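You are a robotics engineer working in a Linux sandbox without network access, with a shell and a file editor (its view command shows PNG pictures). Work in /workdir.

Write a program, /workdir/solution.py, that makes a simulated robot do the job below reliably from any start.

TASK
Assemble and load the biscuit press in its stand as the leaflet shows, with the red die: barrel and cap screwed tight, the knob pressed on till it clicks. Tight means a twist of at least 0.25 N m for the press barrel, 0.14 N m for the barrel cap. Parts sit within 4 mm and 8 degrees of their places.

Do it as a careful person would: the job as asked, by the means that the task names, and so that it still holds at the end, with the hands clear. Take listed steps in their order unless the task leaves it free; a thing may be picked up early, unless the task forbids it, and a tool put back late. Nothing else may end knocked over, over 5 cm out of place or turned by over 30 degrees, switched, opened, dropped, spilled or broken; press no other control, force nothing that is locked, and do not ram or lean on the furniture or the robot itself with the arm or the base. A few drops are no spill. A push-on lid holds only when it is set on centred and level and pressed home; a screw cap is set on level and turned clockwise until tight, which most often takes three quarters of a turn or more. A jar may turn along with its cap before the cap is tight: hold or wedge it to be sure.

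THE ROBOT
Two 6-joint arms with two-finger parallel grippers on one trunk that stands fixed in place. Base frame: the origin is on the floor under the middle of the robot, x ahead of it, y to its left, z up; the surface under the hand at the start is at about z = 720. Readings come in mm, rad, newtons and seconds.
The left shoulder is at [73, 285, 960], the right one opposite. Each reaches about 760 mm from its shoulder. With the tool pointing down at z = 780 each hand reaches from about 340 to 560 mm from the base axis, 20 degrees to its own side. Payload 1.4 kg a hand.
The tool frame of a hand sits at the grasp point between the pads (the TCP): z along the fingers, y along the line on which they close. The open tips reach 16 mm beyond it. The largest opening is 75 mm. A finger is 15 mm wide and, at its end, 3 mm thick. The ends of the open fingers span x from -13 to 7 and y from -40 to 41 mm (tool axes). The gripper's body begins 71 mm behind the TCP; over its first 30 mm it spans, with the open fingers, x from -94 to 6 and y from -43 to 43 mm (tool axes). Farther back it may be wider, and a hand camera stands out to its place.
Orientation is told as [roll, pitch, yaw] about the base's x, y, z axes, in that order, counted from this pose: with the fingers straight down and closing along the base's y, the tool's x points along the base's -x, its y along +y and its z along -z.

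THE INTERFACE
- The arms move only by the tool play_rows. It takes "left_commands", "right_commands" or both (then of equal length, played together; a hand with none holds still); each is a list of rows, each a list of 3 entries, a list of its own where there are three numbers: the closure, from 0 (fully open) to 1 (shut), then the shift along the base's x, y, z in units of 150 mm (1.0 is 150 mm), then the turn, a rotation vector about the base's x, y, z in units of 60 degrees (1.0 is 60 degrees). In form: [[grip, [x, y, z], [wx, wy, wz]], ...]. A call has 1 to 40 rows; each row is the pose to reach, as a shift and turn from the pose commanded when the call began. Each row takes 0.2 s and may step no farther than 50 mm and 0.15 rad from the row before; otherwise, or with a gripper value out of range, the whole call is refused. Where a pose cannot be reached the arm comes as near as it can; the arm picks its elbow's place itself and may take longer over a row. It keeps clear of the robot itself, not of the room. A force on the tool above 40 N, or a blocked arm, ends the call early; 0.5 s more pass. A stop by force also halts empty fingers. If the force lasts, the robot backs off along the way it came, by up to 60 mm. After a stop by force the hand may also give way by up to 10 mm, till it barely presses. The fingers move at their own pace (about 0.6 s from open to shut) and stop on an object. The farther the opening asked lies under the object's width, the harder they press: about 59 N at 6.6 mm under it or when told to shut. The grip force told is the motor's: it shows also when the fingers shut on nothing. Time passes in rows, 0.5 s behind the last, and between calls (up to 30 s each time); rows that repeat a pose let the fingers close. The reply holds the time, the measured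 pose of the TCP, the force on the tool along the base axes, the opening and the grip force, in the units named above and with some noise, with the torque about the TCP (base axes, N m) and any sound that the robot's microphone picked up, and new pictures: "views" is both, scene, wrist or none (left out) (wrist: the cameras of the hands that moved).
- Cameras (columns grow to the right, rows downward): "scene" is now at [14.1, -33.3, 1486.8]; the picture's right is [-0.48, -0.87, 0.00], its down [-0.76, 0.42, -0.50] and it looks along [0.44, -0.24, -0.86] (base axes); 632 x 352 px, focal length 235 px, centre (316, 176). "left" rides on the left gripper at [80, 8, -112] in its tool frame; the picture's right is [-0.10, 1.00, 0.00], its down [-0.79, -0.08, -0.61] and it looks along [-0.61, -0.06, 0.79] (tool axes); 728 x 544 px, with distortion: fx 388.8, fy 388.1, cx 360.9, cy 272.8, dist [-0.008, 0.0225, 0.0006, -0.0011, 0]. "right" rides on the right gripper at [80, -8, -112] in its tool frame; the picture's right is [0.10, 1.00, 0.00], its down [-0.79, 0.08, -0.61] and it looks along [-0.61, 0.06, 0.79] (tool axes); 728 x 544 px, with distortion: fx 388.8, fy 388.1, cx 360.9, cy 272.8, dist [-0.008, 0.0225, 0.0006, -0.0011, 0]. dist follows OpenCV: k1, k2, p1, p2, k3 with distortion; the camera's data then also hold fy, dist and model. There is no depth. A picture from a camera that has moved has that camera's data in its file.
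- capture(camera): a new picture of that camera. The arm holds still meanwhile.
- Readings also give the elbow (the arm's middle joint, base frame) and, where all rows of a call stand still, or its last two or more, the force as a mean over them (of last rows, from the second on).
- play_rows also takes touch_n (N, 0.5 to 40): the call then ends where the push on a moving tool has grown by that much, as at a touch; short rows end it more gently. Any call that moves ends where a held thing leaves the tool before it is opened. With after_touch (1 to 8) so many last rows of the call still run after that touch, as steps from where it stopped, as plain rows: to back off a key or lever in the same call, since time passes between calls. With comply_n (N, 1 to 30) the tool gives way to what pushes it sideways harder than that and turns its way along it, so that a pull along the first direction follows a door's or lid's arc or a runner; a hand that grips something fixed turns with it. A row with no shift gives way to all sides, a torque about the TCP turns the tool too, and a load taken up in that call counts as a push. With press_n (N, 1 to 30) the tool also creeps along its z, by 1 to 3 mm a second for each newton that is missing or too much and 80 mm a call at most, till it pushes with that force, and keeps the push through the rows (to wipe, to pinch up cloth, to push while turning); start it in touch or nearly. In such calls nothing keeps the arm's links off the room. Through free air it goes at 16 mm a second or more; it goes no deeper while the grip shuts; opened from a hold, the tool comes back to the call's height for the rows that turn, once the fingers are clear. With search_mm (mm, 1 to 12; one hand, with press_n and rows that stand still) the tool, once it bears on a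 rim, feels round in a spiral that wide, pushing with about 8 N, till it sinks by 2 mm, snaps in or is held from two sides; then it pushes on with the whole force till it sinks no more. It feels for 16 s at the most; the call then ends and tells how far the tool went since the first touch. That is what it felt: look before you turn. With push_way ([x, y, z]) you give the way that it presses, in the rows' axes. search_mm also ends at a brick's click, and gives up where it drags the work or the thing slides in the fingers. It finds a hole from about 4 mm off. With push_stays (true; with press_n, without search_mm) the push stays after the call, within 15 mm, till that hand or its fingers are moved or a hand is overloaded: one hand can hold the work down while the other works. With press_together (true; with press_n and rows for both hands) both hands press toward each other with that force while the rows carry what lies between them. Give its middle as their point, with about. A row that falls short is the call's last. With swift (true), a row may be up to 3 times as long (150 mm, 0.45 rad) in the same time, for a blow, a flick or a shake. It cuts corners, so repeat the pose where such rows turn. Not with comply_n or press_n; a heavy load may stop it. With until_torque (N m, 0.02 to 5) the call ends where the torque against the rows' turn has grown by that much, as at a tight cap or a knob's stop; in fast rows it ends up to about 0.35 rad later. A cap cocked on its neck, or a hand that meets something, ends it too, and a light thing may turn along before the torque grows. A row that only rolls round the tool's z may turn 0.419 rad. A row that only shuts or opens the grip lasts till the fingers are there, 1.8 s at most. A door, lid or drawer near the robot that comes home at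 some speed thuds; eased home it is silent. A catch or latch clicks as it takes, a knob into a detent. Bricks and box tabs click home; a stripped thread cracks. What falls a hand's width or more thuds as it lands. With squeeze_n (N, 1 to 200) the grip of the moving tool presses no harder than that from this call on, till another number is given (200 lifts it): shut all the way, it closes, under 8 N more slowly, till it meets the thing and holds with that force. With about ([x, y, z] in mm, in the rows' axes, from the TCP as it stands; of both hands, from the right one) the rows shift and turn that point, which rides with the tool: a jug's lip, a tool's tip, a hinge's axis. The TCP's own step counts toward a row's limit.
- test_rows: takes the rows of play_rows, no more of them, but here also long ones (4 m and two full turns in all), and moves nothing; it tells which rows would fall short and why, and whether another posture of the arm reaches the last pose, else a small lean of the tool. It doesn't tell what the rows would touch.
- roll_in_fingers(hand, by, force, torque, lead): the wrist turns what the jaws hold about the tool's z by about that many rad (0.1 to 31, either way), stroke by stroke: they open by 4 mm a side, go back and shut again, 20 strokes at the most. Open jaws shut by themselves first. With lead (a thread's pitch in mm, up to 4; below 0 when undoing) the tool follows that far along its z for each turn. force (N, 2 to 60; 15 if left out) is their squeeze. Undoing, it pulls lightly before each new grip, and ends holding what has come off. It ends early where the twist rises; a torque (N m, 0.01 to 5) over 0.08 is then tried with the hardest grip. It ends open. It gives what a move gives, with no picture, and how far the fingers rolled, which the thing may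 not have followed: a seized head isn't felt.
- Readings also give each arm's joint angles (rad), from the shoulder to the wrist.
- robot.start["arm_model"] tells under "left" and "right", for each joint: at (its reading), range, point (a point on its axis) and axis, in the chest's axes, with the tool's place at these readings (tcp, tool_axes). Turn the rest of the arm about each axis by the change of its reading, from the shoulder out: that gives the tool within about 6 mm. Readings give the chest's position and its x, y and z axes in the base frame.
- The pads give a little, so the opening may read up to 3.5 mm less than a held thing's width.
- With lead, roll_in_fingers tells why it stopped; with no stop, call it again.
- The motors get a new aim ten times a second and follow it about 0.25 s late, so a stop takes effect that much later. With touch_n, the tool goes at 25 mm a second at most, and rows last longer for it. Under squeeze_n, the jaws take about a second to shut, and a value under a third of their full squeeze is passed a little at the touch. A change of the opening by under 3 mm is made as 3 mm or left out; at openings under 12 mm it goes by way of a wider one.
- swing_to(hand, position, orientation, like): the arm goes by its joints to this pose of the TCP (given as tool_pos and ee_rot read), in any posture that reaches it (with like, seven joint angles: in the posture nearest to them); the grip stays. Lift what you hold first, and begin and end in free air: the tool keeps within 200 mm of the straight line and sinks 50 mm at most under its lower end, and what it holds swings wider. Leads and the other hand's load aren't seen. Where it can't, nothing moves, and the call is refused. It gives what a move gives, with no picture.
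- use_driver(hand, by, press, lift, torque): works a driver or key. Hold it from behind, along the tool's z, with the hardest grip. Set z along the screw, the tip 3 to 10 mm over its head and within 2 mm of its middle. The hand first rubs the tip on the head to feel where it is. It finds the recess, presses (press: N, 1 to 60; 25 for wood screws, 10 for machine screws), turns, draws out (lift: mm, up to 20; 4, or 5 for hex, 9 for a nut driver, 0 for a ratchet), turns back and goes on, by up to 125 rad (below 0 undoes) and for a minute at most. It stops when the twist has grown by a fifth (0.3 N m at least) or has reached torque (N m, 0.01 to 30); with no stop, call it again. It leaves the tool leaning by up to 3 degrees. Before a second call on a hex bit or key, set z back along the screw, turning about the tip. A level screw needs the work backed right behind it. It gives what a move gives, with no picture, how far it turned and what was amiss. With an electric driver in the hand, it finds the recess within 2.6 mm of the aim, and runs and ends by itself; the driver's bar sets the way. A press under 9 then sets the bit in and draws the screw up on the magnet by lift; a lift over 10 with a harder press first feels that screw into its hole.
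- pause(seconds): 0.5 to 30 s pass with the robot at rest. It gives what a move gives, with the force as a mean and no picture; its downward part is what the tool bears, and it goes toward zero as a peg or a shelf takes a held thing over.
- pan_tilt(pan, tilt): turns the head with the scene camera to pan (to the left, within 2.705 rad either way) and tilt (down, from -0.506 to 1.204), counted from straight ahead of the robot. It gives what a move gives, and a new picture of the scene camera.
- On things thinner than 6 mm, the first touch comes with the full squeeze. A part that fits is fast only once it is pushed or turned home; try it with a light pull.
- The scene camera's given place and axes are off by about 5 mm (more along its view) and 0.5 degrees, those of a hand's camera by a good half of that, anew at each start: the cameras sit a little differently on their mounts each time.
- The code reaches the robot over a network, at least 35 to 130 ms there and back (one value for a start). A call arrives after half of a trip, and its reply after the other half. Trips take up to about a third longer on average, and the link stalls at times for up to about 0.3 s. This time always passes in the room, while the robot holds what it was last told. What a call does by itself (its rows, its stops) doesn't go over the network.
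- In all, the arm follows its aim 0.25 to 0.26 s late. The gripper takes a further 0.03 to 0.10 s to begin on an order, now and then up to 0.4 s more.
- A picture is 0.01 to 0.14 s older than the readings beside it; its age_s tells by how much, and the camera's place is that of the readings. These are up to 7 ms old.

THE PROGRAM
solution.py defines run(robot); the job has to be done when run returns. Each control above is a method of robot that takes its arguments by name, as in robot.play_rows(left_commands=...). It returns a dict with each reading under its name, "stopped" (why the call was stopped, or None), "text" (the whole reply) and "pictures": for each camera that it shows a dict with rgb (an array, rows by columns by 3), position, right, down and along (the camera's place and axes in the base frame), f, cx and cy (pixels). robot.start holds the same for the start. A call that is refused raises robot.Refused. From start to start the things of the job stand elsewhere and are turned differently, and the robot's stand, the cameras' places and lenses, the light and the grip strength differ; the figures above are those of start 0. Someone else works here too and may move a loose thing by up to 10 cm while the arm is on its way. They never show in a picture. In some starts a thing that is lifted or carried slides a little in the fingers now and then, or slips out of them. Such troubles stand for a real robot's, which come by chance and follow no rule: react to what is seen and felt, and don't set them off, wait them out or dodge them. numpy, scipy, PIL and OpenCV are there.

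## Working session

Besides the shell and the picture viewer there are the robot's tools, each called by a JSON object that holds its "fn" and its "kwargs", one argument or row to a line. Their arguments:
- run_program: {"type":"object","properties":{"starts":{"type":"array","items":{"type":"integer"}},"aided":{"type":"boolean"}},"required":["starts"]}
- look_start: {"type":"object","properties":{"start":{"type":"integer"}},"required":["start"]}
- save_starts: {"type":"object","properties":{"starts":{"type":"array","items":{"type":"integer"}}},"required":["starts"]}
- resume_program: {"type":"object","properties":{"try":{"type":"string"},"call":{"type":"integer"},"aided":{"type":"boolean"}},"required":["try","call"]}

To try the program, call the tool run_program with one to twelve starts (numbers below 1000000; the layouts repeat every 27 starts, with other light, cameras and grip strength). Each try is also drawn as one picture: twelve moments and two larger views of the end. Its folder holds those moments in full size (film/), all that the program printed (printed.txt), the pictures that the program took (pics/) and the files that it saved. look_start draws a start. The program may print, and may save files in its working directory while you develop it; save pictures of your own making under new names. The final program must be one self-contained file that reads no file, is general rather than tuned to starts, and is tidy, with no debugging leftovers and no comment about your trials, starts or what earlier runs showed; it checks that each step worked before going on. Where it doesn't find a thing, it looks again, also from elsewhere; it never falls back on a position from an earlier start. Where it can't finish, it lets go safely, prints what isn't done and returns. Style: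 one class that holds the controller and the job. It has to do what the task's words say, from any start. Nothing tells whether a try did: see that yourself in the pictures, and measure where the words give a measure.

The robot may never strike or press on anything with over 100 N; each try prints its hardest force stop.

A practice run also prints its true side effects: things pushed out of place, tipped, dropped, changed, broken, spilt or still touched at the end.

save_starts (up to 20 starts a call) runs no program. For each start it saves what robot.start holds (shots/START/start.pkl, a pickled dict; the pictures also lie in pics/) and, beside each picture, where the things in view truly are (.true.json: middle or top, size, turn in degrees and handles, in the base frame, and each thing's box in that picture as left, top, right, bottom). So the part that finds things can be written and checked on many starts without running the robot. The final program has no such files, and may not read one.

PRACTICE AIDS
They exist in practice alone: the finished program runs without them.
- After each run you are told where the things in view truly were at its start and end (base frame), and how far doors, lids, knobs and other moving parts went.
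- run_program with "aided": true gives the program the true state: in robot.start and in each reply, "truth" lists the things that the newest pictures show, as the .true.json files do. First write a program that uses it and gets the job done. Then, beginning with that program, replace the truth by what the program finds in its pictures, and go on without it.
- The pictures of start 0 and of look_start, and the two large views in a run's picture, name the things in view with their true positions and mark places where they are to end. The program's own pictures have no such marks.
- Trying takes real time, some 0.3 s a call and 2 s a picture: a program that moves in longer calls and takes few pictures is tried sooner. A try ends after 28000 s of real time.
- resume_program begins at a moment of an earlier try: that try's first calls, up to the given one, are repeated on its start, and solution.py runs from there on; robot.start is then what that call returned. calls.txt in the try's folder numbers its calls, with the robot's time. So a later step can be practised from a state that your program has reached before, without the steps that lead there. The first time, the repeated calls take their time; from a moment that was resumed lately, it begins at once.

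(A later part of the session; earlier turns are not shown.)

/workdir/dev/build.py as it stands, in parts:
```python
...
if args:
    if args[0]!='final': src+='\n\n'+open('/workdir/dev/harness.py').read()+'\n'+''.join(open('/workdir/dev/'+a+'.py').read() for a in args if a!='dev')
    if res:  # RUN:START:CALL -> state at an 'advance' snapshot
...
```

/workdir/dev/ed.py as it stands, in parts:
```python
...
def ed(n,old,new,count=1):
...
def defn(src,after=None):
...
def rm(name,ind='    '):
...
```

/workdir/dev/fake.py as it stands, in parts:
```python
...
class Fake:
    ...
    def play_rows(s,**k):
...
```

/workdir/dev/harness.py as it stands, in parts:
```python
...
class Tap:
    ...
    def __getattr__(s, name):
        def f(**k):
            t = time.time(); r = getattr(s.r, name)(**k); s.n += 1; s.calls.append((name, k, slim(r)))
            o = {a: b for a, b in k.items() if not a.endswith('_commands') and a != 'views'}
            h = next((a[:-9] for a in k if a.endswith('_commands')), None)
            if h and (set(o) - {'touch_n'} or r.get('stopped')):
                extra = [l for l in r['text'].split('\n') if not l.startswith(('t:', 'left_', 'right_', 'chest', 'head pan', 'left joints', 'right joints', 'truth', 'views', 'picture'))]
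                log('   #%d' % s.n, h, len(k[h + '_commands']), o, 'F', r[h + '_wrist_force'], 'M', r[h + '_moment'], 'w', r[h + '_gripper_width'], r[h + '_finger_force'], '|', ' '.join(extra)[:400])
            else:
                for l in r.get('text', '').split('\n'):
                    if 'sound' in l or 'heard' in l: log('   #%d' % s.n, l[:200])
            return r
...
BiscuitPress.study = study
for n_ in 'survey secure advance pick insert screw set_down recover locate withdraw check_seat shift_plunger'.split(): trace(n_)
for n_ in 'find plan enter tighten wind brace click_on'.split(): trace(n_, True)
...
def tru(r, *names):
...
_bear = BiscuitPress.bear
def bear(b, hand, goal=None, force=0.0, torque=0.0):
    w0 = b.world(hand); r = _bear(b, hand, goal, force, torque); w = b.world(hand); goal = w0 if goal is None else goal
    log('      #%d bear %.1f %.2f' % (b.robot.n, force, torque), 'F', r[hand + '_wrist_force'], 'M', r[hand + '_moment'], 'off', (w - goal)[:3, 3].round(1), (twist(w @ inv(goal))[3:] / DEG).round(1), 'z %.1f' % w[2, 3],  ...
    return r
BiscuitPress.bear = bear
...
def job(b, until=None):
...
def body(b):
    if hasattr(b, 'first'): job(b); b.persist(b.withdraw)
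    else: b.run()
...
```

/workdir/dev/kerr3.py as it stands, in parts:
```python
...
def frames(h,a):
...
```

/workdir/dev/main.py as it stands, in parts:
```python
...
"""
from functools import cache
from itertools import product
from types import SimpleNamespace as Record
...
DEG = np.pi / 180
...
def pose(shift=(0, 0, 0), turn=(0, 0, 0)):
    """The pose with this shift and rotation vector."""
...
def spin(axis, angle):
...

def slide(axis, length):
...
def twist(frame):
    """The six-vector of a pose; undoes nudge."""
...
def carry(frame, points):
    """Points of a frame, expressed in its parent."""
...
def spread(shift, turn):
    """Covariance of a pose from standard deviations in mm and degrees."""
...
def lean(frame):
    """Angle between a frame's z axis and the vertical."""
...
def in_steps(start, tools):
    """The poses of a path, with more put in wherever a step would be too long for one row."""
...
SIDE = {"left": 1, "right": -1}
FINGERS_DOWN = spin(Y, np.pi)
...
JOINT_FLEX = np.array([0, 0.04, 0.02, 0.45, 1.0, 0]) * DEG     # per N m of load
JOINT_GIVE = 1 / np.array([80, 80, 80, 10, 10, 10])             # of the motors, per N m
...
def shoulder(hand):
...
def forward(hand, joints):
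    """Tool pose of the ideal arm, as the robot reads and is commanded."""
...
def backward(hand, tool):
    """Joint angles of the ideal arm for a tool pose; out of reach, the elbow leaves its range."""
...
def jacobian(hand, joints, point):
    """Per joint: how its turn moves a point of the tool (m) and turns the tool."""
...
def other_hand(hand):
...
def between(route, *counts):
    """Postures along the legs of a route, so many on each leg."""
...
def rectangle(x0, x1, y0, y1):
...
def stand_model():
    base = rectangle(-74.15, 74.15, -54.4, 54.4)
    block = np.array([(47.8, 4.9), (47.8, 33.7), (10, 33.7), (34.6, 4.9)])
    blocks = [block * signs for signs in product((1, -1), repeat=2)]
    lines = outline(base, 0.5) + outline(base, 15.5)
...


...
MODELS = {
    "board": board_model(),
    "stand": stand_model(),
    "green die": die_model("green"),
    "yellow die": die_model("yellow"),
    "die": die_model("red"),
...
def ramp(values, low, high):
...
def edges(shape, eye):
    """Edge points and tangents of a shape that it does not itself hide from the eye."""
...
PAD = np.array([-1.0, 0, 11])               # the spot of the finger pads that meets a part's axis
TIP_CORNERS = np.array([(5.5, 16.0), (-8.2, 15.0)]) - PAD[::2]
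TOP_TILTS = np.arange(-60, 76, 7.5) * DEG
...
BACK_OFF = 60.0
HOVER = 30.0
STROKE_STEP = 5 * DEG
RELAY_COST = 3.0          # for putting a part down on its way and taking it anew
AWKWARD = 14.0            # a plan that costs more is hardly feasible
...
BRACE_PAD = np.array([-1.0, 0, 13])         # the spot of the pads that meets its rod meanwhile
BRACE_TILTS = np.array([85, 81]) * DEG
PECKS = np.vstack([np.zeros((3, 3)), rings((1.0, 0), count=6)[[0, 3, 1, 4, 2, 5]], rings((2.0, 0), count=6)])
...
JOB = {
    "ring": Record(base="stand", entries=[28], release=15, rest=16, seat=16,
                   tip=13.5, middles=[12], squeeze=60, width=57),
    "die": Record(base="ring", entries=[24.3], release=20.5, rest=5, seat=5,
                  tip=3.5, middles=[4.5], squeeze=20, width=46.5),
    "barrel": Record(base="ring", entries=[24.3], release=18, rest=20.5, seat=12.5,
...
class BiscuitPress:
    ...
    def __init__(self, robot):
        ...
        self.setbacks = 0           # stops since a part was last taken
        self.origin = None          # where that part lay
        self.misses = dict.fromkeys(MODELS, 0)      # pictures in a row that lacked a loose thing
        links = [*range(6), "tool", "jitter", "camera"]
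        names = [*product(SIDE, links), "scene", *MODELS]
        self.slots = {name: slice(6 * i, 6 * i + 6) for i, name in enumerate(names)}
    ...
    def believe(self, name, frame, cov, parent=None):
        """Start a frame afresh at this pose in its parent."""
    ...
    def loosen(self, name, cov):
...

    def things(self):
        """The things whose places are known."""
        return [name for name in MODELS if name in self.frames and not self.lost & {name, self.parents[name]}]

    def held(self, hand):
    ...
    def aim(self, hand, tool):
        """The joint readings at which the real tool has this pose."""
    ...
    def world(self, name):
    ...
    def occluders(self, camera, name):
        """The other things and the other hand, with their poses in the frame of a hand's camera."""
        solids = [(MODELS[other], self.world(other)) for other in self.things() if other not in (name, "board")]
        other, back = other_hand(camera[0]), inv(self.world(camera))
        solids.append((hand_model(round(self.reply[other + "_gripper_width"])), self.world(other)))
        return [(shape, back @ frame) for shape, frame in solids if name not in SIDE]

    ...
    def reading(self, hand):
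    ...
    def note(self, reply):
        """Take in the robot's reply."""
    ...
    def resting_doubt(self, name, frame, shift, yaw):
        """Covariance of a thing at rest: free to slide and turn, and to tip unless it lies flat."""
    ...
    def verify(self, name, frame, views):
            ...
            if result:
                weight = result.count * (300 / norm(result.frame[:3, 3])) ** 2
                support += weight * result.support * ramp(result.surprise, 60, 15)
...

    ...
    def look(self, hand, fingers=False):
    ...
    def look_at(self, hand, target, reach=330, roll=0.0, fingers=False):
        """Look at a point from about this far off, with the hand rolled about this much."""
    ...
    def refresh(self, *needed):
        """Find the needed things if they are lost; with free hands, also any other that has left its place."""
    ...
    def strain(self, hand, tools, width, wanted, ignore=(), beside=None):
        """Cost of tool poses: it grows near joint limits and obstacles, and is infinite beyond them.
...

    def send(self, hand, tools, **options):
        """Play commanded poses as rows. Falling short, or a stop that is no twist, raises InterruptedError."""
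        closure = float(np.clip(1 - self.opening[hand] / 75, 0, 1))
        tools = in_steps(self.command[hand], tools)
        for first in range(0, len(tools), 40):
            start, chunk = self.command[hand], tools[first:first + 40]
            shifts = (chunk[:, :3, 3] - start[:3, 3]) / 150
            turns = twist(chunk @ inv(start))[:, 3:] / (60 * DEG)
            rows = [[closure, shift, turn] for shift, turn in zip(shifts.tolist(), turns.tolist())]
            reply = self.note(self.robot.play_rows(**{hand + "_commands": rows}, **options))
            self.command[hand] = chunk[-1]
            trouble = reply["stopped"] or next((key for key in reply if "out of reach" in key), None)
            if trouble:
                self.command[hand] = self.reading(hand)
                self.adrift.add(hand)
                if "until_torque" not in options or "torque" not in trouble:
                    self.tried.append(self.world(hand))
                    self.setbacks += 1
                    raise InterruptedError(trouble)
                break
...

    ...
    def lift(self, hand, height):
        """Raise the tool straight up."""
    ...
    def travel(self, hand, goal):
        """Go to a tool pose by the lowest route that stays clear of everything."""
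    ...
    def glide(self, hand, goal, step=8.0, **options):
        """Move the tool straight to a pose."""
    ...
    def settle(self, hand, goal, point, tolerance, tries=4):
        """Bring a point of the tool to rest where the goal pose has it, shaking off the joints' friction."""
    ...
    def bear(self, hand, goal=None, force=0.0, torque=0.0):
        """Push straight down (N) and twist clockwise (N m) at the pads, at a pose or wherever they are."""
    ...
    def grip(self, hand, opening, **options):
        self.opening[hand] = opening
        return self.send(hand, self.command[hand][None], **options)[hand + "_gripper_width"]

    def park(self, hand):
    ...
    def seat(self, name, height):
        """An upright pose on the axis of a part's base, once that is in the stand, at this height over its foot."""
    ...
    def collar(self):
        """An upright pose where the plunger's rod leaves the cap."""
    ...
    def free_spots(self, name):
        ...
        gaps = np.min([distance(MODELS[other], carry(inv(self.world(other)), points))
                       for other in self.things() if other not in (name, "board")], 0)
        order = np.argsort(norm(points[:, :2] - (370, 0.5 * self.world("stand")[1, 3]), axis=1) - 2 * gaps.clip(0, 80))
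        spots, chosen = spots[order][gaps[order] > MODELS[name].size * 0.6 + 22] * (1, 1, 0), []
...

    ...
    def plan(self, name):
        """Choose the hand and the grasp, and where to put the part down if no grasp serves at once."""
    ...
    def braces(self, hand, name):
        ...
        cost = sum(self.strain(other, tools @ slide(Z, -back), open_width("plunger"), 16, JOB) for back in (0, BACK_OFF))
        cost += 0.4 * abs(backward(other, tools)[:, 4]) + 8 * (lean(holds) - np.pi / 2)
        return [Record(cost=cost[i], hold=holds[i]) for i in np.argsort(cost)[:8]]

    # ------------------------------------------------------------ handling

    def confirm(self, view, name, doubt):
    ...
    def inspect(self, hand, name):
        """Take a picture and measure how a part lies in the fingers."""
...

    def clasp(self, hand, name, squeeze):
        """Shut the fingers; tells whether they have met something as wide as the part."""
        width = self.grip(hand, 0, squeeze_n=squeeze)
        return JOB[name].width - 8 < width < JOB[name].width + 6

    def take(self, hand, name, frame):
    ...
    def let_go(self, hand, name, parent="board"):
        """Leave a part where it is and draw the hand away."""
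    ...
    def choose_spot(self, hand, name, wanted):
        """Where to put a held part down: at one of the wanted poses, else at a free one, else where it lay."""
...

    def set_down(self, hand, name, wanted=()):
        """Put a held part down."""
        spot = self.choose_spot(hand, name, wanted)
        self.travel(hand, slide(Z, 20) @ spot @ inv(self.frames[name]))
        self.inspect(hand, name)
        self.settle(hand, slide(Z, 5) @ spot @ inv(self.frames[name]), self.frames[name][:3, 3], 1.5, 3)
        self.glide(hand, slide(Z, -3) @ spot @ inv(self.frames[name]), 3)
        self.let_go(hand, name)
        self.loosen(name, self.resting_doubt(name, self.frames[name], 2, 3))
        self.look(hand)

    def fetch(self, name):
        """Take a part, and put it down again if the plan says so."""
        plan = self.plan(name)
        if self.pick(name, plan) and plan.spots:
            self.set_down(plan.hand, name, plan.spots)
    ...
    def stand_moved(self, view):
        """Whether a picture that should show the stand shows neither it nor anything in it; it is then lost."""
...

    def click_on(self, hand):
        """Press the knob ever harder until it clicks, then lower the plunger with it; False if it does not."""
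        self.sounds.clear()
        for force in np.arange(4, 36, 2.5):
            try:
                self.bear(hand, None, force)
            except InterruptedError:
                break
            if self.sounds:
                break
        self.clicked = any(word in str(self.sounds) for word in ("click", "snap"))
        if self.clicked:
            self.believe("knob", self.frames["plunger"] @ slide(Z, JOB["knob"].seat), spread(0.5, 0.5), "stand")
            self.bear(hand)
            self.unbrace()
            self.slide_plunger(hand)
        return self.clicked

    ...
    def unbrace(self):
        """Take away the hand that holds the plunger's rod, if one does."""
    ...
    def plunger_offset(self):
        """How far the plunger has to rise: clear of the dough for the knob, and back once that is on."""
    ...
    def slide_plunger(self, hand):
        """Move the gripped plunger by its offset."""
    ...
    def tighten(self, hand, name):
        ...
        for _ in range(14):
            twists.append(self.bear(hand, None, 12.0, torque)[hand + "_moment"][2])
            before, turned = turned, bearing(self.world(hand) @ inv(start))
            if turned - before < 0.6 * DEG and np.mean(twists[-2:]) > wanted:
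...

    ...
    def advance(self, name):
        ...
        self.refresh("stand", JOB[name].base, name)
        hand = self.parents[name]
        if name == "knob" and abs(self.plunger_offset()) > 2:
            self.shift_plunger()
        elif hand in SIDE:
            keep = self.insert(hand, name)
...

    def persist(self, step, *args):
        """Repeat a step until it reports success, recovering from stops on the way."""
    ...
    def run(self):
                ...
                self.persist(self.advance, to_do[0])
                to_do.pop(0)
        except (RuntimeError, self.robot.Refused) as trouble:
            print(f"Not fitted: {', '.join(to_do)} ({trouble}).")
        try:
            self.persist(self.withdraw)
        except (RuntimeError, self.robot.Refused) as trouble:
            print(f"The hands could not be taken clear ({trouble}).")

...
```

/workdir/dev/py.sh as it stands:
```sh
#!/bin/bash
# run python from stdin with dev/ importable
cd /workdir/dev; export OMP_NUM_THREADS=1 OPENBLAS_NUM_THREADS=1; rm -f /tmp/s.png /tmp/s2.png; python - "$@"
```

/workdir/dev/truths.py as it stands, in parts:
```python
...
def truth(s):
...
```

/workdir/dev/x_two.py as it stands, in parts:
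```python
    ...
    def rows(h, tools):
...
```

View /tmp/s.png

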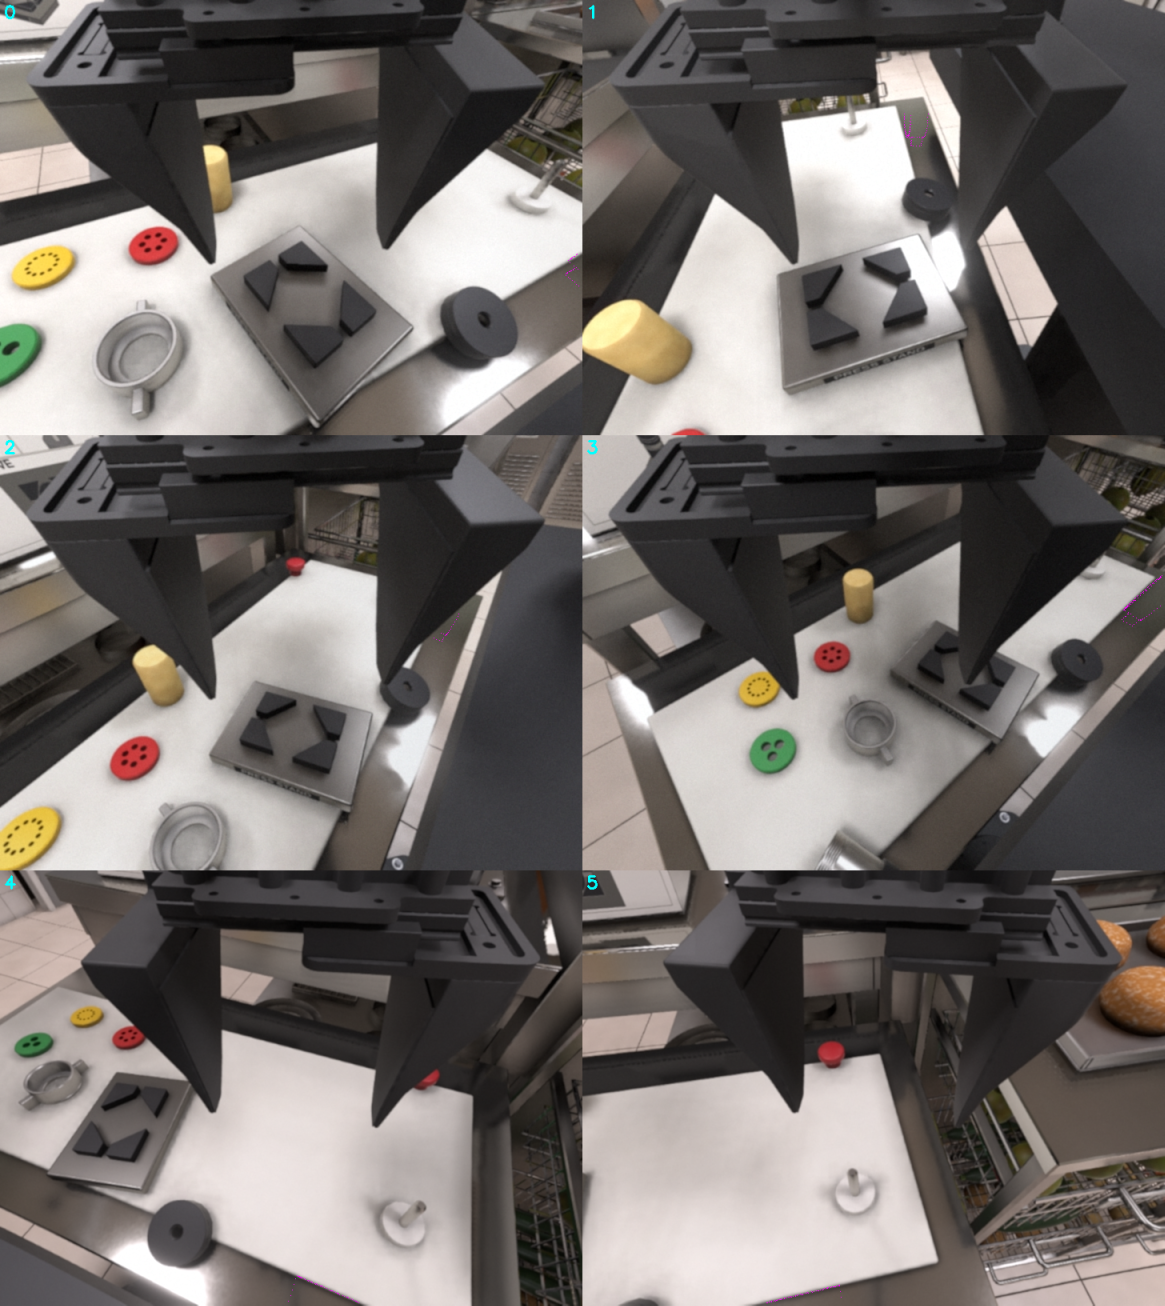

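```bash
cd /workdir/dev; sed -n '/^def project/,/^def fit/p' src/3_vision.py; cat ed.py
```

```text
def project(view, points):
    """Pixels of points in the camera's frame."""
    depth = np.maximum(points[..., 2], 1)
    x, y = points[..., 0] / depth, points[..., 1] / depth
    k1, k2, p1, p2, _ = view.lens
    r = np.minimum(x * x + y * y, 3)
    gain = 1 + r * (k1 + r * k2) + 2 * (p1 * y + p2 * x).clip(-0.01, 0.01)
    return np.stack([x * gain + p2 * r, y * gain + p1 * r], -1) * view.focal + view.centre


def sample(image, pixels):
    """Image values at an (m, n, 2) array of pixels; zero outside."""
    return cv2.remap(image, np.float32(pixels).clip(-9, 9999), None, cv2.INTER_LINEAR)


def cover(view, free, points):
    """Clear the mask where a convex piece lies, given by its corners in the camera's frame."""
    if points[:, 2].min() > 5:
        corners = cv2.convexHull(project(view, points).round().astype(np.int32))
        cv2.fillConvexPoly(free, corners, 0)
        cv2.polylines(free, [corners], True, 0, 5)


def flow(view, blur):
    """Edge directions as doubled-angle vectors of about unit length, blurred."""
    if view.flow is None:
        dx, dy = gradients(view)
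        xx, yy, xy = (cv2.transform(pair, np.full((1, 3), 1 / 3)) for pair in (dx * dx, dy * dy, dx * dy))
        weight = view.free / (xx + yy + 6 + cv2.GaussianBlur(xx + yy, (0, 0), 3))
        view.flow = np.float16(np.dstack([(xx - yy) * weight, 2 * xy * weight]))
    return cv2.GaussianBlur(np.float32(view.flow), (0, 0), blur)


def edges(shape, eye):
    """Edge points and tangents of a shape that it does not itself hide from the eye."""
    sides = []
    for r, z0, z1 in shape.walls:
        opening = np.arccos(r / max(r, np.hypot(eye[0], eye[1])))
        for angle in np.arctan2(eye[1], eye[0]) + np.array([opening, -opening]):
            sides.append([(r * np.cos(angle), r * np.sin(angle), z) for z in (z0, z1)])
    points, tangents = (np.vstack(pair) for pair in zip((shape.points, shape.tangents), along(sides, 2)))
    shown = ~hidden(shape, points, eye)
    return points[shown], tangents[shown]


def concealed(points, others):
    """Which points of the camera's frame lie behind other things, given as (shape, pose)."""
    out = np.zeros(len(points), bool)
    for shape, frame in others:
        back = inv(frame)
        out |= hidden(shape, carry(back, points), back[:3, 3], -0.3)
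    return out


def sight(view, shape, frame, others):
    """The edges of a shape at a pose (camera frame) that the picture can show."""
    points, tangents = edges(shape, inv(frame)[:3, 3])
    seen = carry(frame, points)
    pixels = project(view, seen)
    shown = (seen[:, 2] > 30) & (pixels > 3).all(1) & (pixels < np.array(view.free.shape[::-1]) - 4).all(1)
    free = sample(view.free, pixels[None])[0] > 0
    shown &= free if view.ahead is None else free | (seen @ view.ahead[:3] + view.ahead[3] > 0)
    shown[shown] = ~concealed(seen[shown], others)
    return points[shown], tangents[shown]


def image_normals(view, frame, points, tangents):
    pixels = project(view, carry(frame, points))
    way = project(view, carry(frame, points + 0.1 * tangents)) - pixels
    return pixels, way[:, ::-1] * (-1, 1) / (norm(way, axis=1, keepdims=True) + 1e-9)


def thin(points, tangents, most):
    keep = np.linspace(0, len(points) - 1, min(most, len(points))).astype(int)
    return points[keep], tangents[keep]


def colour_votes(view, shape, frames, middle, free, others=()):
    """For poses near a middle one: the summed colour agreement of the tint points, and how many show."""
    agree, shown = np.zeros((2, len(frames)))
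    eye = inv(middle)[:3, 3]
    for tint, points in shape.tints:
        if len(shape.walls):
            points = carry(spin(Z, np.arctan2(eye[1], eye[0])), points)
            points = points[(distance(shape, points) < 0) | ~hidden(shape, points, eye)]
        points = points[~concealed(carry(middle, points), others)]
        if len(points):
            pixels = project(view, carry(np.float32(frames), np.float32(points)))
            usable = sample(free, pixels)
            agree += (sample(view.tints[tint], pixels) * usable).sum(1) / 255
            shown += usable.sum(1)
    return agree, shown


def edge_votes(view, frames, middle, points, tangents, field, free):
    """For poses near a middle one: the summed edge agreement of the points, and how many show."""
    x, y = image_normals(view, middle, points, tangents)[1].T
    pixels = project(view, carry(np.float32(frames), np.float32(points)))
    found, usable = sample(field, pixels), sample(free, pixels)
    return (found[..., 0] * usable) @ (x * x - y * y) + (found[..., 1] * usable) @ (2 * x * y), usable.sum(1)


def pixel_slopes(view, frame, points, normals):
    """How a small motion of the frame moves each point's pixel along its normal."""
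    seen = carry(frame, points)
    pull = normals * view.focal / seen[:, 2:]
    pull = np.c_[pull, -(pull * seen[:, :2]).sum(1) / seen[:, 2]] @ frame[:3, :3]
    return np.c_[pull, np.cross(points, pull)]


def anneal(view, shape, guess, cov, others):
    """Coarse pose search: ever narrower random draws from the prior, kept by edges and colour.

    The wider the prior is in the picture, the more searches are made; each gives one pose.
    """
    points, tangents = thin(*sight(view, shape, guess, others), 110)
    if len(points) < 12:
        return
    root = np.linalg.cholesky(cov)
    slopes = pixel_slopes(view, guess, points, image_normals(view, guess, points, tangents)[1])
    doubt = np.sqrt(((slopes @ root) ** 2).sum(1).mean())
    for _ in range(int(np.clip(doubt / 4, 1, 8))):
        best, width = np.zeros((1, 6)), 1.3
        while doubt * width > 1.2:
            count = int(np.clip(150 * doubt * width, 600, 6000))
            draws = np.vstack([best, CHANCE.choice(best, count) + width * CHANCE.standard_normal((count, 6))])
            frames = guess @ nudge(draws @ root.T)
            field = flow(view, 4 if doubt * width > 14 else 2.5 if doubt * width > 5 else 1.2)
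            score = edge_votes(view, frames, frames[0], points, tangents, field, view.free)[0] / len(points)
            agree, shown = colour_votes(view, shape, frames, frames[0], view.free, others)
            score *= (agree + 2) / (shown + 2) * np.exp(-0.004 * (draws**2).sum(1))
            best, width = draws[np.argsort(-score)[:25]], width * 0.4
        yield guess @ nudge(root @ best[0])


def edge_offsets(contrast, pixels, normals, reach):
    """The three strongest edges across each pixel's normal: their offsets and weights."""
    steps = np.arange(-reach - 1, reach + 1.01, 0.5)
    line = pixels[:, None] + steps[:, None] * normals[:, None]
    dx, dy = (sample(image, line) for image in contrast)
    x, y = normals[:, 0, None, None], normals[:, 1, None, None]
    across, aside = (np.sqrt((g**2).mean(2)) for g in (dx * x + dy * y, dy * x - dx * y))
    before, here, after = across[:, :-2], across[:, 1:-1], across[:, 2:]
    peak = (here > before) & (here >= after) & (here > 1.2) & (aside[:, 1:-1] < 0.5 * here + 0.3)
    offsets = steps[1:-1] + 0.25 * (before - after) / np.minimum(before - 2 * here + after, -1e-6)
    order = np.argsort(-here * peak, 1)[:, :3]
    return np.take_along_axis(offsets * peak, order, 1), np.take_along_axis(ramp(here, 0, 8) * peak, order, 1)


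def refine(view, shape, frame, guess, cov, others):
    """Pull a pose onto the picture's edges, against a prior; None if too little of the shape shows."""
    prior, contrast = inv(cov), gradients(view)
    for reach, scale in ((4, 2), (3, 1.2), (2, 0.7)):
        points, tangents = sight(view, shape, frame, others)
        if len(points) < 16:
            return None
        pixels, normals = image_normals(view, frame, points, tangents)
        offsets, strengths = edge_offsets(contrast, pixels, normals, reach)
        slopes, rows = pixel_slopes(view, frame, points, normals), np.arange(len(points))
        for _ in range(4):
            misses = offsets - ((project(view, carry(frame, points)) - pixels) * normals).sum(1)[:, None]
            weights = strengths / (1 + (misses / scale) ** 2) ** 2
            miss, weight = misses[rows, weights.argmax(1)], weights.max(1)
            information = prior + slopes.T @ (slopes * weight[:, None])
            pull = slopes.T @ (weight * miss) - prior @ twist(inv(guess) @ frame)
            frame = frame @ nudge(solve(information, pull))
    step = twist(inv(guess) @ frame)
    agree, shown = colour_votes(view, shape, frame[None], frame, view.free, others)
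    allowed = np.maximum(1, 0.45 * view.focal[0] / carry(frame, points)[:, 2])
    matched = ((abs(misses) < allowed[:, None]) * ramp(strengths, 0, 0.3)).max(1)
    support = matched.mean() * (agree[0] + 3) / (shown[0] + 3)
    return Record(frame=frame, cov=inv(information), count=len(points), support=support,
                  surprise=step @ prior @ step)


def fit(view, shape, guess, cov, others=()):
"ed(file, old, new) and defn(file, source of a def replacing the one of the same name)"
import re,glob
def path(n): return glob.glob('/workdir/dev/src/%s*.py'%n)[0]
def ed(n,old,new,count=1):
    p=path(n);s=open(p).read();assert s.count(old)>=1,('missing',old);assert count!=1 or s.count(old)==1,('many',old);open(p,'w').write(s.replace(old,new))
def span(s,name,ind):
    m=re.search(r'^%sdef %s\('%(ind,name),s,re.M)
    if not m: return None
    e=re.search(r'\n\n+(?= {0,%d}\S)|\n*\Z'%len(ind),s[m.start():]);return m.start(),m.start()+e.start()
def defn(src,after=None):
    src=src.strip('\n');ind,name=re.match(r'( *)def (\w+)',src).groups()
    for p in sorted(glob.glob('/workdir/dev/src/*.py')):
        s=open(p).read();sp=span(s,name,ind)
        if sp: open(p,'w').write(s[:sp[0]]+src+s[sp[1]:]);return
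    for p in sorted(glob.glob('/workdir/dev/src/*.py')):
        s=open(p).read();sp=after and span(s,after,ind)
        if sp: open(p,'w').write(s[:sp[1]]+('\n\n' if ind else '\n\n\n')+src+s[sp[1]:]);return
    raise KeyError(name)
def rm(name,ind='    '):
    for p in sorted(glob.glob('/workdir/dev/src/*.py')):
        s=open(p).read();sp=span(s,name,ind)
        if sp: open(p,'w').write(s[:sp[0]].rstrip('\n')+s[sp[1]:]);return
    raise KeyError(name)
```

```bash
cd /workdir/dev
./py.sh <<'E'
from truths import truth
import numpy as np
for s in range(27):
    T=truth(s);a=T['press stand'];c=np.array(a['centre'][:2]);d=max(np.hypot(*(c-(60,y))) for y in (300,-300))
    if d>660: print(s,c,a['yaw'],round(d))
for k,v in truth(25).items():
    if v['centre'][2]<800: print(k,v['centre'],v['yaw'],v['tilt'])
E
cat pl.sh; cat t_plan.py 2>/dev/null | head -50
```

```text
2 [557. 151.] -138.0 671
6 [ 637. -131.] -167.0 720
16 [ 564. -151.] 136.0 676
25 [ 566. -344.] 170.0 819
press stand [566.0, -344.0, 744.0] 170.0 0
winged nose ring [355.0, 21.0, 740.0] -88.0 16
flower die [427.0, 218.0, 734.0] -65.0 0
dough log [368.0, -309.0, 765.0] 64.0 0
plunger [373.0, -224.0, 763.0] 92.0 0
press barrel [550.0, 59.0, 757.0] -67.0 90
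barrel cap [601.0, -145.0, 739.0] 107.0 0
plunger knob [391.0, -144.0, 744.0] 30.0 0
white prep board [505.0, -100.0, 725.0] -90.0 0
clover die [510.0, 165.0, 734.0] -90.0 0
ring die [590.0, 140.0, 734.0] -90.0 0
#!/bin/bash
export OMP_NUM_THREADS=1 OPENBLAS_NUM_THREADS=1; cd /workdir/dev; cp /tmp/p.txt /tmp/p_old.txt 2>/dev/null
(python t_plan.py 'range(0,27,2)' > /tmp/p1.txt & python t_plan.py 'range(1,27,2)' > /tmp/p2.txt; wait); sort -n /tmp/p1.txt /tmp/p2.txt > /tmp/p.txt
from rl import *
def world(s):
    st=pickle.load(open(f'/workdir/shots/{s}/start.pkl','rb'));b=BiscuitPress(Record(start=st));T=truth(s)
    B=T['white prep board'];Bp=pose([*B['centre'][:2],730],Z*B['yaw']*DEG);b.believe('board',Bp,spread(1,1))
    for n in list(MODELS)[1:]:
        if TN[n] not in T: continue
        t=T[TN[n]];c=carry(inv(Bp),np.array([t['centre']]))[0];R=spin(Z,(t['yaw']-B['yaw'])*DEG)
        if t['tilt']>60: R=R@spin(Y,-t['tilt']*DEG)
        elif t['tilt']:
            o=np.array([np.sign(c[0]),0,0]) if abs(c[0])>355 and abs(c[1])<138 else np.array([0,np.sign(c[1]),0]);R=spin(np.cross(Z,o),t['tilt']*DEG)@R
        f=pose(c)@R@pose(-MODELS[n].centre)
        if not t['tilt']: f[2,3]=0
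        b.believe(n,f,spread(1,1),'board')
    for h in SIDE: b.joints[h]=backward(h,pose((275,370*SIDE[h],1005),Z*0.3*SIDE[h])@FINGERS_DOWN)
    return b
if __name__=='__main__':
  for s in eval(sys.argv[1]):
    b=world(s);out=[];t=time.time()
    n='barrel';o='sec:'
    for k in range(3):
        f=b.frames[n]
        if (abs((carry(f,MODELS[n].centre[None])+np.outer((-ROLL,ROLL),np.cross(f[:3,2],Z)))[:,:2])<BOARD_HALF).all(): break
        p=b.plan(n);b.frames[n]=inv(b.world('board'))@p.spots[0];o+=' %s/%.1f>%s%.0f'%(p.hand[0],p.cost,'M' if len(p.spots)>1 else 'U' if p.spots[0][2,2]>.9 else 'L',norm((b.world(n)-b.world('stand'))[:2,3]))
    if k: out.append(o)
    for n in JOB:
        o=n[:2]+':'
        if n=='knob': b.frames['plunger']=slide(Z,16.5)@b.frames['plunger']
        for k in range(4):
            try: p=b.plan(n)
            except RuntimeError: o+=' NONE';break
            o+=' %s%.0f/%.1f'%(p.hand[0],(lambda g:np.arctan2(-g[2,0],-g[2,2])/DEG)(p.grasp),p.cost)
            if b.slack: o+='s%d'%b.slack
            if not p.spots: break
            o+='>%s'%('M' if len(p.spots)>1 else 'U' if p.spots[0][2,2]>.9 else 'L');b.frames[n]=inv(b.world('board'))@p.spots[-1]
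        b.slack=0;b.believe(n,inv(b.world('stand'))@b.seat(n,JOB[n].seat),spread(1,1),'stand')
        if n in TIGHT: h,st=b.plan_stroke(n);o+=' [%s%.0f:%d]'%(h[0],lean(st[0]@FINGERS_DOWN)/DEG,5*len(st)-5)
        out.append(o);b.believe(n,inv(b.world('stand'))@b.seat(n,JOB[n].seat),spread(1,1),'stand')
    print(s,'%.0fs'%(time.time()-t),' | '.join(out),flush=True)
```

```bash
cd /workdir/dev; cut -c1-260 /tmp/p.txt | sed -n '3p;7p;17p;19p;26p'; grep -n "BOARD_HALF =" -B3 -A3 src/2*.py; python - <<'E'
from ed import *
# 1 visible share
ed(3,"""    return Record(frame=frame, cov=inv(information), count=len(points), support=support,
                  surprise=step @ prior @ step)""","""    return Record(frame=frame, cov=inv(information), support=support, surprise=step @ prior @ step,
                  count=len(points), share=len(points) / len(edges(shape, inv(frame)[:3, 3])[0]))""")
ed(5,"weight = result.count * (300 / norm(result.frame[:3, 3])) ** 2","weight = result.count * ramp(result.share, 0.15, 0.45) * (300 / norm(result.frame[:3, 3])) ** 2")
# 2 things
defn('''    def things(self):
        """The things whose places are known."""
        known = self.frames.keys() - self.lost
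        return [name for name in MODELS if name in known and self.parents[name] in (None, *SIDE, *known)]''')
# 3 blocked spots
ed(4,"""        self.origin = None          # where that part lay
""","""        self.origin = None          # where that part lay
        self.blocked = []           # places at which a part could not be put down
        self.home = None            # where the stand stood before it was pushed nearer
""")
ed(7,"""                       for other in self.things() if other not in (name, "board")], 0)
        order""","""                       for other in self.things() if other not in (name, "board")]
                      + [norm(points - place, axis=1) - 50 for place in self.blocked], 0)
        order""")
defn('''    def set_down(self, hand, name, wanted=()):
        """Put a held part down; it stays in the hand if something is in the way."""
        spot = self.choose_spot(hand, name, wanted)
        self.travel(hand, slide(Z, 20) @ spot @ inv(self.frames[name]))
        self.inspect(hand, name)
        self.settle(hand, slide(Z, 5) @ spot @ inv(self.frames[name]), self.frames[name][:3, 3], 1.5, 3)
        self.glide(hand, slide(Z, -3) @ spot @ inv(self.frames[name]), 3)
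        centre, place = carry(np.array([self.world(name), spot]), MODELS[name].centre[None])[:, 0]
        if centre[2] > place[2] + 5.5:
            self.blocked.append(place)
            self.lift(hand, BACK_OFF)
            raise InterruptedError(f"the {name} did not come to rest")
        self.let_go(hand, name)
        self.loosen(name, self.resting_doubt(name, self.frames[name], 2, 3))
        self.look(hand)''')
# 4 clasp
defn('''    def clasp(self, hand, name, squeeze):
        """Shut the fingers; tells whether they have met something as wide as the part."""
        self.grip(hand, 0, squeeze_n=squeeze)
        width = self.note(self.robot.pause(seconds=0.5))[hand + "_gripper_width"]
        return JOB[name].width - 8 < width < JOB[name].width + 6''')
ed(6,'''        self.opening[hand] = opening
        return self.send(hand, self.command[hand][None], **options)[hand + "_gripper_width"]''','''        self.opening[hand] = opening
        self.send(hand, self.command[hand][None], **options)''')
# 5 pushing
defn('''    def rows(self, hand, tools):
        """Commanded poses in the form that the robot takes."""
        start, closure = self.command[hand], float(np.clip(1 - self.opening[hand] / 75, 0, 1))
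        shifts, turns = (tools - start)[:, :3, 3] / 150, twist(tools @ inv(start))[:, 3:] / (60 * DEG)
        return {hand + "_commands": [[closure, shift, turn] for shift, turn in zip(shifts.tolist(), turns.tolist())]}''',after='strain')
defn('''    def send(self, hand, tools, **options):
        """Play commanded poses. Falling short, or a stop that is no twist, raises InterruptedError."""
        tools = in_steps(self.command[hand], tools)
        for first in range(0, len(tools), 40):
            chunk = tools[first:first + 40]
            reply = self.note(self.robot.play_rows(**self.rows(hand, chunk), **options))
            self.command[hand] = chunk[-1]
            trouble = reply["stopped"] or next((key for key in reply if "out of reach" in key), None)
            if trouble:
                self.command[hand] = self.reading(hand)
                self.adrift.add(hand)
                if "until_torque" not in options or "torque" not in trouble:
                    self.give_up(hand)
                    raise InterruptedError(trouble)
                break
        return reply''')
defn('''    def give_up(self, hand):
        """Note that a hand has come to a halt where it is."""
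        self.tried.append(self.world(hand))
        self.setbacks += 1''',after='send')
defn('''    def bear(self, hand, goal=None, force=0.0, torque=0.0, way=-Z):
        """Push (N) and twist clockwise (N m) at the pads, at a pose or wherever they are.

        The soft joints do so when their aim lies beyond them. False if the robot would not take that aim.
        """
        joints = self.joints[hand] if goal is None else self.aim(hand, goal)
        torques = jacobian(hand, joints, carry(forward(hand, joints), PAD[None])[0]) @ np.r_[force * way, -torque * Z]
        give = JOINT_GIVE if goal is None else JOINT_GIVE + JOINT_FLEX
        route = [backward(hand, self.command[hand]), joints + self.droop[hand] + torques * give]
        tools = forward(hand, between(route, 4)[[1, 2, 3, 4, 4, 4]])
        feasible = force < 5 or "short" not in self.robot.test_rows(**self.rows(hand, tools))["text"]
        if feasible:
            self.send(hand, tools)
        return feasible''')
defn('''    def click_on(self, hand):
        """Press the knob ever harder until it clicks, then lower the plunger with it; False if it does not."""
        self.sounds.clear()
        with suppress(InterruptedError):
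            for force in np.arange(4, 38, 2.5):
                if self.sounds or not self.bear(hand, None, force):
                    break
        self.clicked = any(word in str(self.sounds) for word in ("click", "snap"))
        self.ease_off(hand)
        if self.clicked:
            self.believe("knob", self.frames["plunger"] @ slide(Z, JOB["knob"].seat), spread(0.5, 0.5), "stand")
            self.unbrace()
            self.slide_plunger(hand)
        else:
            self.tried += [self.world(hand), self.world(self.bracing)]
        return self.clicked''')
ed(8,"        self.ease_off(hand)\n","        self.bear(hand)\n")
ed(1,"from functools import cache\n","from contextlib import suppress\nfrom functools import cache\n")
ed(8,'''            twists.append(self.bear(hand, None, 12.0, torque)[hand + "_moment"][2])
''','''            if not self.bear(hand, None, 12.0, torque):
                self.bear(hand, None, 4.0, torque)
            twists.append(self.reply[hand + "_moment"][2])
''')
rm('give_up');ed(6,"                    self.give_up(hand)\n","                    self.tried.append(self.world(hand))\n                    self.setbacks += 1\n")
ed(7,'''        cost += 0.4 * abs(backward(other, tools)[:, 4]) + 8 * (lean(holds) - np.pi / 2)
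''','''        cost += 0.4 * abs(backward(other, tools)[:, 4]) + 8 * (lean(holds) - np.pi / 2)
        # A hand that presses hard is aimed well below the knob and back toward its own shoulder.
        outward = (self.collar()[:3, 3] - shoulder(hand))[:2]
        cost += 3 * ramp(tools[:, :2, 2] @ outward / norm(outward), 0.2, 0.8)
''')
# 6 stand pushing
defn('''    def plan_push(self, way, length):
        """The hand, and its pose in the stand's frame, that pushes the stand this way with two fingertips."""
        headings = spin(Z, np.arctan2(way[1], way[0]) + np.array([0, np.pi]))[:, None]
        holds = (pose(8 * Z - way * (abs(way[:2]) @ STAND_HALF)) @ headings @ spin(Y, -TOP_TILTS) @ FINGERS_DOWN
                 @ slide(Z, -TIP_CORNERS[0, 1] - PAD[2])).reshape(-1, 4, 4)
        stages = (-RUN_UP, []), (0, ["stand"]), (length, ["stand", *JOB])
        costs = {hand: sum(self.strain(hand, self.world("stand") @ slide(way, shift) @ holds, 75, 16, ignore)
                           for shift, ignore in stages) + lean(holds @ FINGERS_DOWN) for hand in SIDE}
        hand = min(costs, key=lambda hand: costs[hand].min())
        if not np.isfinite(costs[hand].min()):
            raise RuntimeError("the stand cannot be pushed")
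        return hand, holds[costs[hand].argmin()]''',after='plan_stroke')
defn('''    def push_stand(self, target):
        """Slide the stand toward a place by pushing one side of its base; True once it is there."""
        self.refresh("stand")
        wanted = carry(inv(self.world("stand")), target[None])[0]
        if norm(wanted[:2]) < 25:
            return True
        side = max((X, -X, Y, -Y), key=lambda side: side @ wanted)
        hand, hold = self.plan_push(side, side @ wanted)
        self.park(other_hand(hand))
        self.opening[hand] = 75
        self.travel(hand, self.world("stand") @ pose(HOVER * Z - RUN_UP * side) @ hold)
        if self.stand_moved(self.look(hand)):
            return False
        start, way = self.world("stand") @ hold, self.world("stand")[:3, :3] @ side
        self.glide(hand, slide(way, -RUN_UP) @ start)
        self.settle(hand, slide(way, -RUN_UP) @ start, PAD, 1.5, 2)
        self.lost.add("stand")
        force = 0.0
        for length in np.arange(-RUN_UP, side @ wanted, 6):
            self.bear(hand, slide(way, length) @ start, force, way=way)
            pushed = (self.world(hand) - start)[:3, 3] @ way
            force = np.clip(force + 0.08 * (length - pushed), 0, 15)
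        self.glide(hand, slide(way, pushed - RUN_UP) @ start)
        self.lift(hand, BACK_OFF)
        self.believe("stand", self.frames["stand"] @ slide(side, pushed), spread((6, 6, 0.2), (0.1, 0.1, 4)), "board")
        self.stand_moved(self.look_at(hand, self.world("stand")[:3, 3], 300) or self.look(hand))
        return False''',after='tighten')
defn('''    def draw_stand_near(self):
        """Push the stand to the middle as far as it takes for both hands to reach it; True if they do already."""
        place = self.world("stand")[:3, 3]
        if max(norm((place - shoulder(hand))[:2]) for hand in SIDE) < BRACE_REACH:
            return True
        self.home = place if self.home is None else self.home
        aside = np.sqrt((BRACE_REACH - 45) ** 2 - (place - shoulder("left"))[0] ** 2) - shoulder("left")[1]
        return self.push_stand(np.array([place[0], np.sign(place[1]) * max(aside, 0), place[2]]))''',after='push_stand')
ed(4,"BRACE_TILTS =","BRACE_REACH = 740.0                         # from the shoulder\nBRACE_TILTS =")
ed(4,"HOVER = 30.0\n","HOVER = 30.0\nRUN_UP = 14.0\n")
ed(8,'''        hand = self.parents[name]
        if name == "knob" and abs(self.plunger_offset()) > 2:''','''        hand = self.parents[name]
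        if name == "knob" and hand == "board" and not self.draw_stand_near():
            return False
        if name == "knob" and abs(self.plunger_offset()) > 2:''')
ed(8,'''                to_do.pop(0)
        except (RuntimeError, self.robot.Refused) as trouble:
            print(f"Not fitted: {', '.join(to_do)} ({trouble}).")''','''                to_do.pop(0)
            if self.home is not None:
                self.persist(self.push_stand, self.home)
        except (RuntimeError, self.robot.Refused) as trouble:
            undone = f"fitting the {', '.join(to_do)}" if to_do else "pushing the stand back"
            print(f"Not done: {undone} ({trouble}).")''')
ed(2,"    base = rectangle(-74.15, 74.15, -54.4, 54.4)\n","    base = rectangle(-STAND_HALF[0], STAND_HALF[0], -STAND_HALF[1], STAND_HALF[1])\n")
E
grep -n "BOARD_HALF" src/2*.py
```

```text
2 4s ri: l23/3.1 | di: l23/2.3 | ba: l75/4.3 [l30:150] | do: l30/2.4 | pl: r60/3.7 | ca: l53/4.1 [l30:130] | kn: l53/5.5
6 4s ri: r38/3.6 | di: r38/4.5 | ba: r53/3.3 [r53:105] | do: r45/3.2 | pl: r45/2.9 | ca: r45/3.7 [r53:95] | kn: r45/4.2
16 10s sec: l/7.3>U138 | ri: r23/2.9 | di: r23/2.3 | ba: r23/1.9 [r30:140] | do: r30/2.4 | pl: r30/2.1 | ca: r38/2.9 [r30:120] | kn: r30/3.1
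18 10s ri: l30/3.2 | di: l30/2.7 | ba: l90/8.7>L l53/3.3 [r8:195] | do: r23/2.0 | pl: r23/1.6 | ca: r23/2.5 [r15:195] | kn: r23/2.8
25 116s ri: r15/3.0 | di: r45/3.5 | ba: l-37/7.3>U r23/1.9 [r23:160] | do: r30/2.4 | pl: r30/2.1 | ca: r30/2.9 [r30:140] | kn: r0/6.2s4>M r8/6.3s4>M r8/6.3s4>M r7/6.3s4>M
2-# ---------------------------------------------------------------- models
3-
4-BOARD_TOP, TABLE_TOP = 730.0, 720.0
5:BOARD_HALF = np.array([360.0, 140.0])
6-
7-
8-def outline(corners, z):
5:BOARD_HALF = np.array([360.0, 140.0])
```

```bash
cd /workdir/dev; python - <<'E'
from ed import *
ed(2,"BOARD_HALF = np.array([360.0, 140.0])\n","BOARD_HALF = np.array([360.0, 140.0])\nSTAND_HALF = np.array([74.15, 54.4])\n")
s=open('harness.py').read()
s=s.replace("""def bear(b, hand, goal=None, force=0.0, torque=0.0):
    w0 = b.world(hand); r = _bear(b, hand, goal, force, torque); w""","""def bear(b, hand, goal=None, force=0.0, torque=0.0, way=-Z):
    w0 = b.world(hand); ok = _bear(b, hand, goal, force, torque, way); r = b.reply; w""").replace("""r.get('heard') or '', tru(r, *b.watch))
    return r""","""r.get('heard') or '', tru(r, *b.watch), '' if ok else 'REFUSED')
    return ok""").replace("'survey secure advance pick","'survey secure advance push_stand pick")
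s=s.replace("t = time.time(); r = getattr(s.r, name)(**k); s.n += 1;","t = time.time(); r = getattr(s.r, name)(**k); s.n += 1;")
s=s.replace("if h and (set(o)","if h and name != 'test_rows' and (set(o)")
s=s.replace("if hasattr(b, 'first'): job(b); b.persist(b.withdraw)","if hasattr(b, 'first'): job(b); b.home is None or b.persist(b.push_stand, b.home); b.persist(b.withdraw)")
open('harness.py','w').write(s)
E
python build.py dev; ./py.sh <<'E'
from t_plan import *
b=world(25)
for n in list(JOB)[:-1]: b.believe(n,inv(b.world('stand'))@b.seat(n,JOB[n].seat),spread(1,1),'stand')
print(b.things())
home=b.world('stand')[:3,3]
for target in (np.array([566,-176,730.]),home):
    w=carry(inv(b.world('stand')),target[None])[0];side=max((X,-X,Y,-Y),key=lambda s:s@w)
    h,hold=b.plan_push(side,side@w);T=b.world('stand')@hold;print(side,side@w,h,T,b.aim(h,T)/DEG,b.strain(h,(slide(b.world('stand')[:3,:3]@side,-14)@T)[None],75,16),sep='\n')
    b.frames['stand']=b.frames['stand']@slide(side,side@w)
    if target is not home:
        b.frames['plunger']=slide(Z,16.5)@b.frames['plunger'];p=b.plan('knob');print(b.world('stand')[:3,3],p.hand,p.cost,len(p.spots),b.slack)
        b.believe('knob',inv(b.world('stand'))@b.seat('knob',54),spread(1,1),'stand')
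E
./pl.sh; grep -o "^[0-9]* \|kn:.*" /tmp/p.txt | paste - - > /tmp/a; grep -o "kn:.*" /tmp/p_old.txt | paste /tmp/a - | cut -c1-110
```

```text
['board', 'stand', 'green die', 'yellow die', 'die', 'knob', 'dough', 'cap', 'barrel', 'ring', 'plunger']
0 	kn: r15/2.5	kn: r15/2.4
1 	kn: r8/2.9	kn: r8/2.9
2 	kn: l53/5.7	kn: l53/5.5
3 	kn: r15/2.4	kn: r15/2.4
4 	kn: r15/2.9	kn: r15/2.9
5 	kn: r23/3.1	kn: r23/3.1
6 	kn: r45/4.3	kn: r45/4.2
7 	kn: l45/4.1	kn: l45/4.0
8 	kn: r15/2.9	kn: r15/2.9
9 	kn: r8/2.2	kn: r8/2.2
10 	kn: r8/2.5	kn: r8/2.5
11 	kn: r23/3.0	kn: r23/3.0
12 	kn: r8/2.1	kn: r8/2.1
13 	kn: r8/2.2	kn: r8/2.2
14 	kn: l23/2.7	kn: l23/2.6
15 	kn: l30/3.4	kn: l30/3.4
16 	kn: r30/3.3	kn: r30/3.1
17 	kn: r45/4.2	kn: r45/4.2
18 	kn: r23/2.9	kn: r23/2.8
19 	kn: l45/4.0	kn: l45/4.0
20 	kn: r30/3.2	kn: r30/3.1
21 	kn: r45/4.1	kn: r45/4.1
22 	kn: r57/16.7s4>M r45/4.2	kn: r57/16.7s4>M r45/4.2
23 	kn: r15/2.4	kn: r15/2.4
24 	kn: r23/2.9	kn: r23/2.9
25 	kn: r0/6.2s4>M r8/6.3s4>M r8/6.3s4>M r7/6.3s4>M	kn: r0/6.2s4>M r8/6.3s4>M r8/6.3s4>M r7/6.3s4>M
26 	kn: r30/3.2	kn: r30/3.0Traceback (most recent call last):
  File "<stdin>", line 8, in <module>
  File "/workdir/dev/main.py", line 1456, in plan_push
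    raise RuntimeError("the stand cannot be pushed")
RuntimeError: the stand cannot be pushed
```

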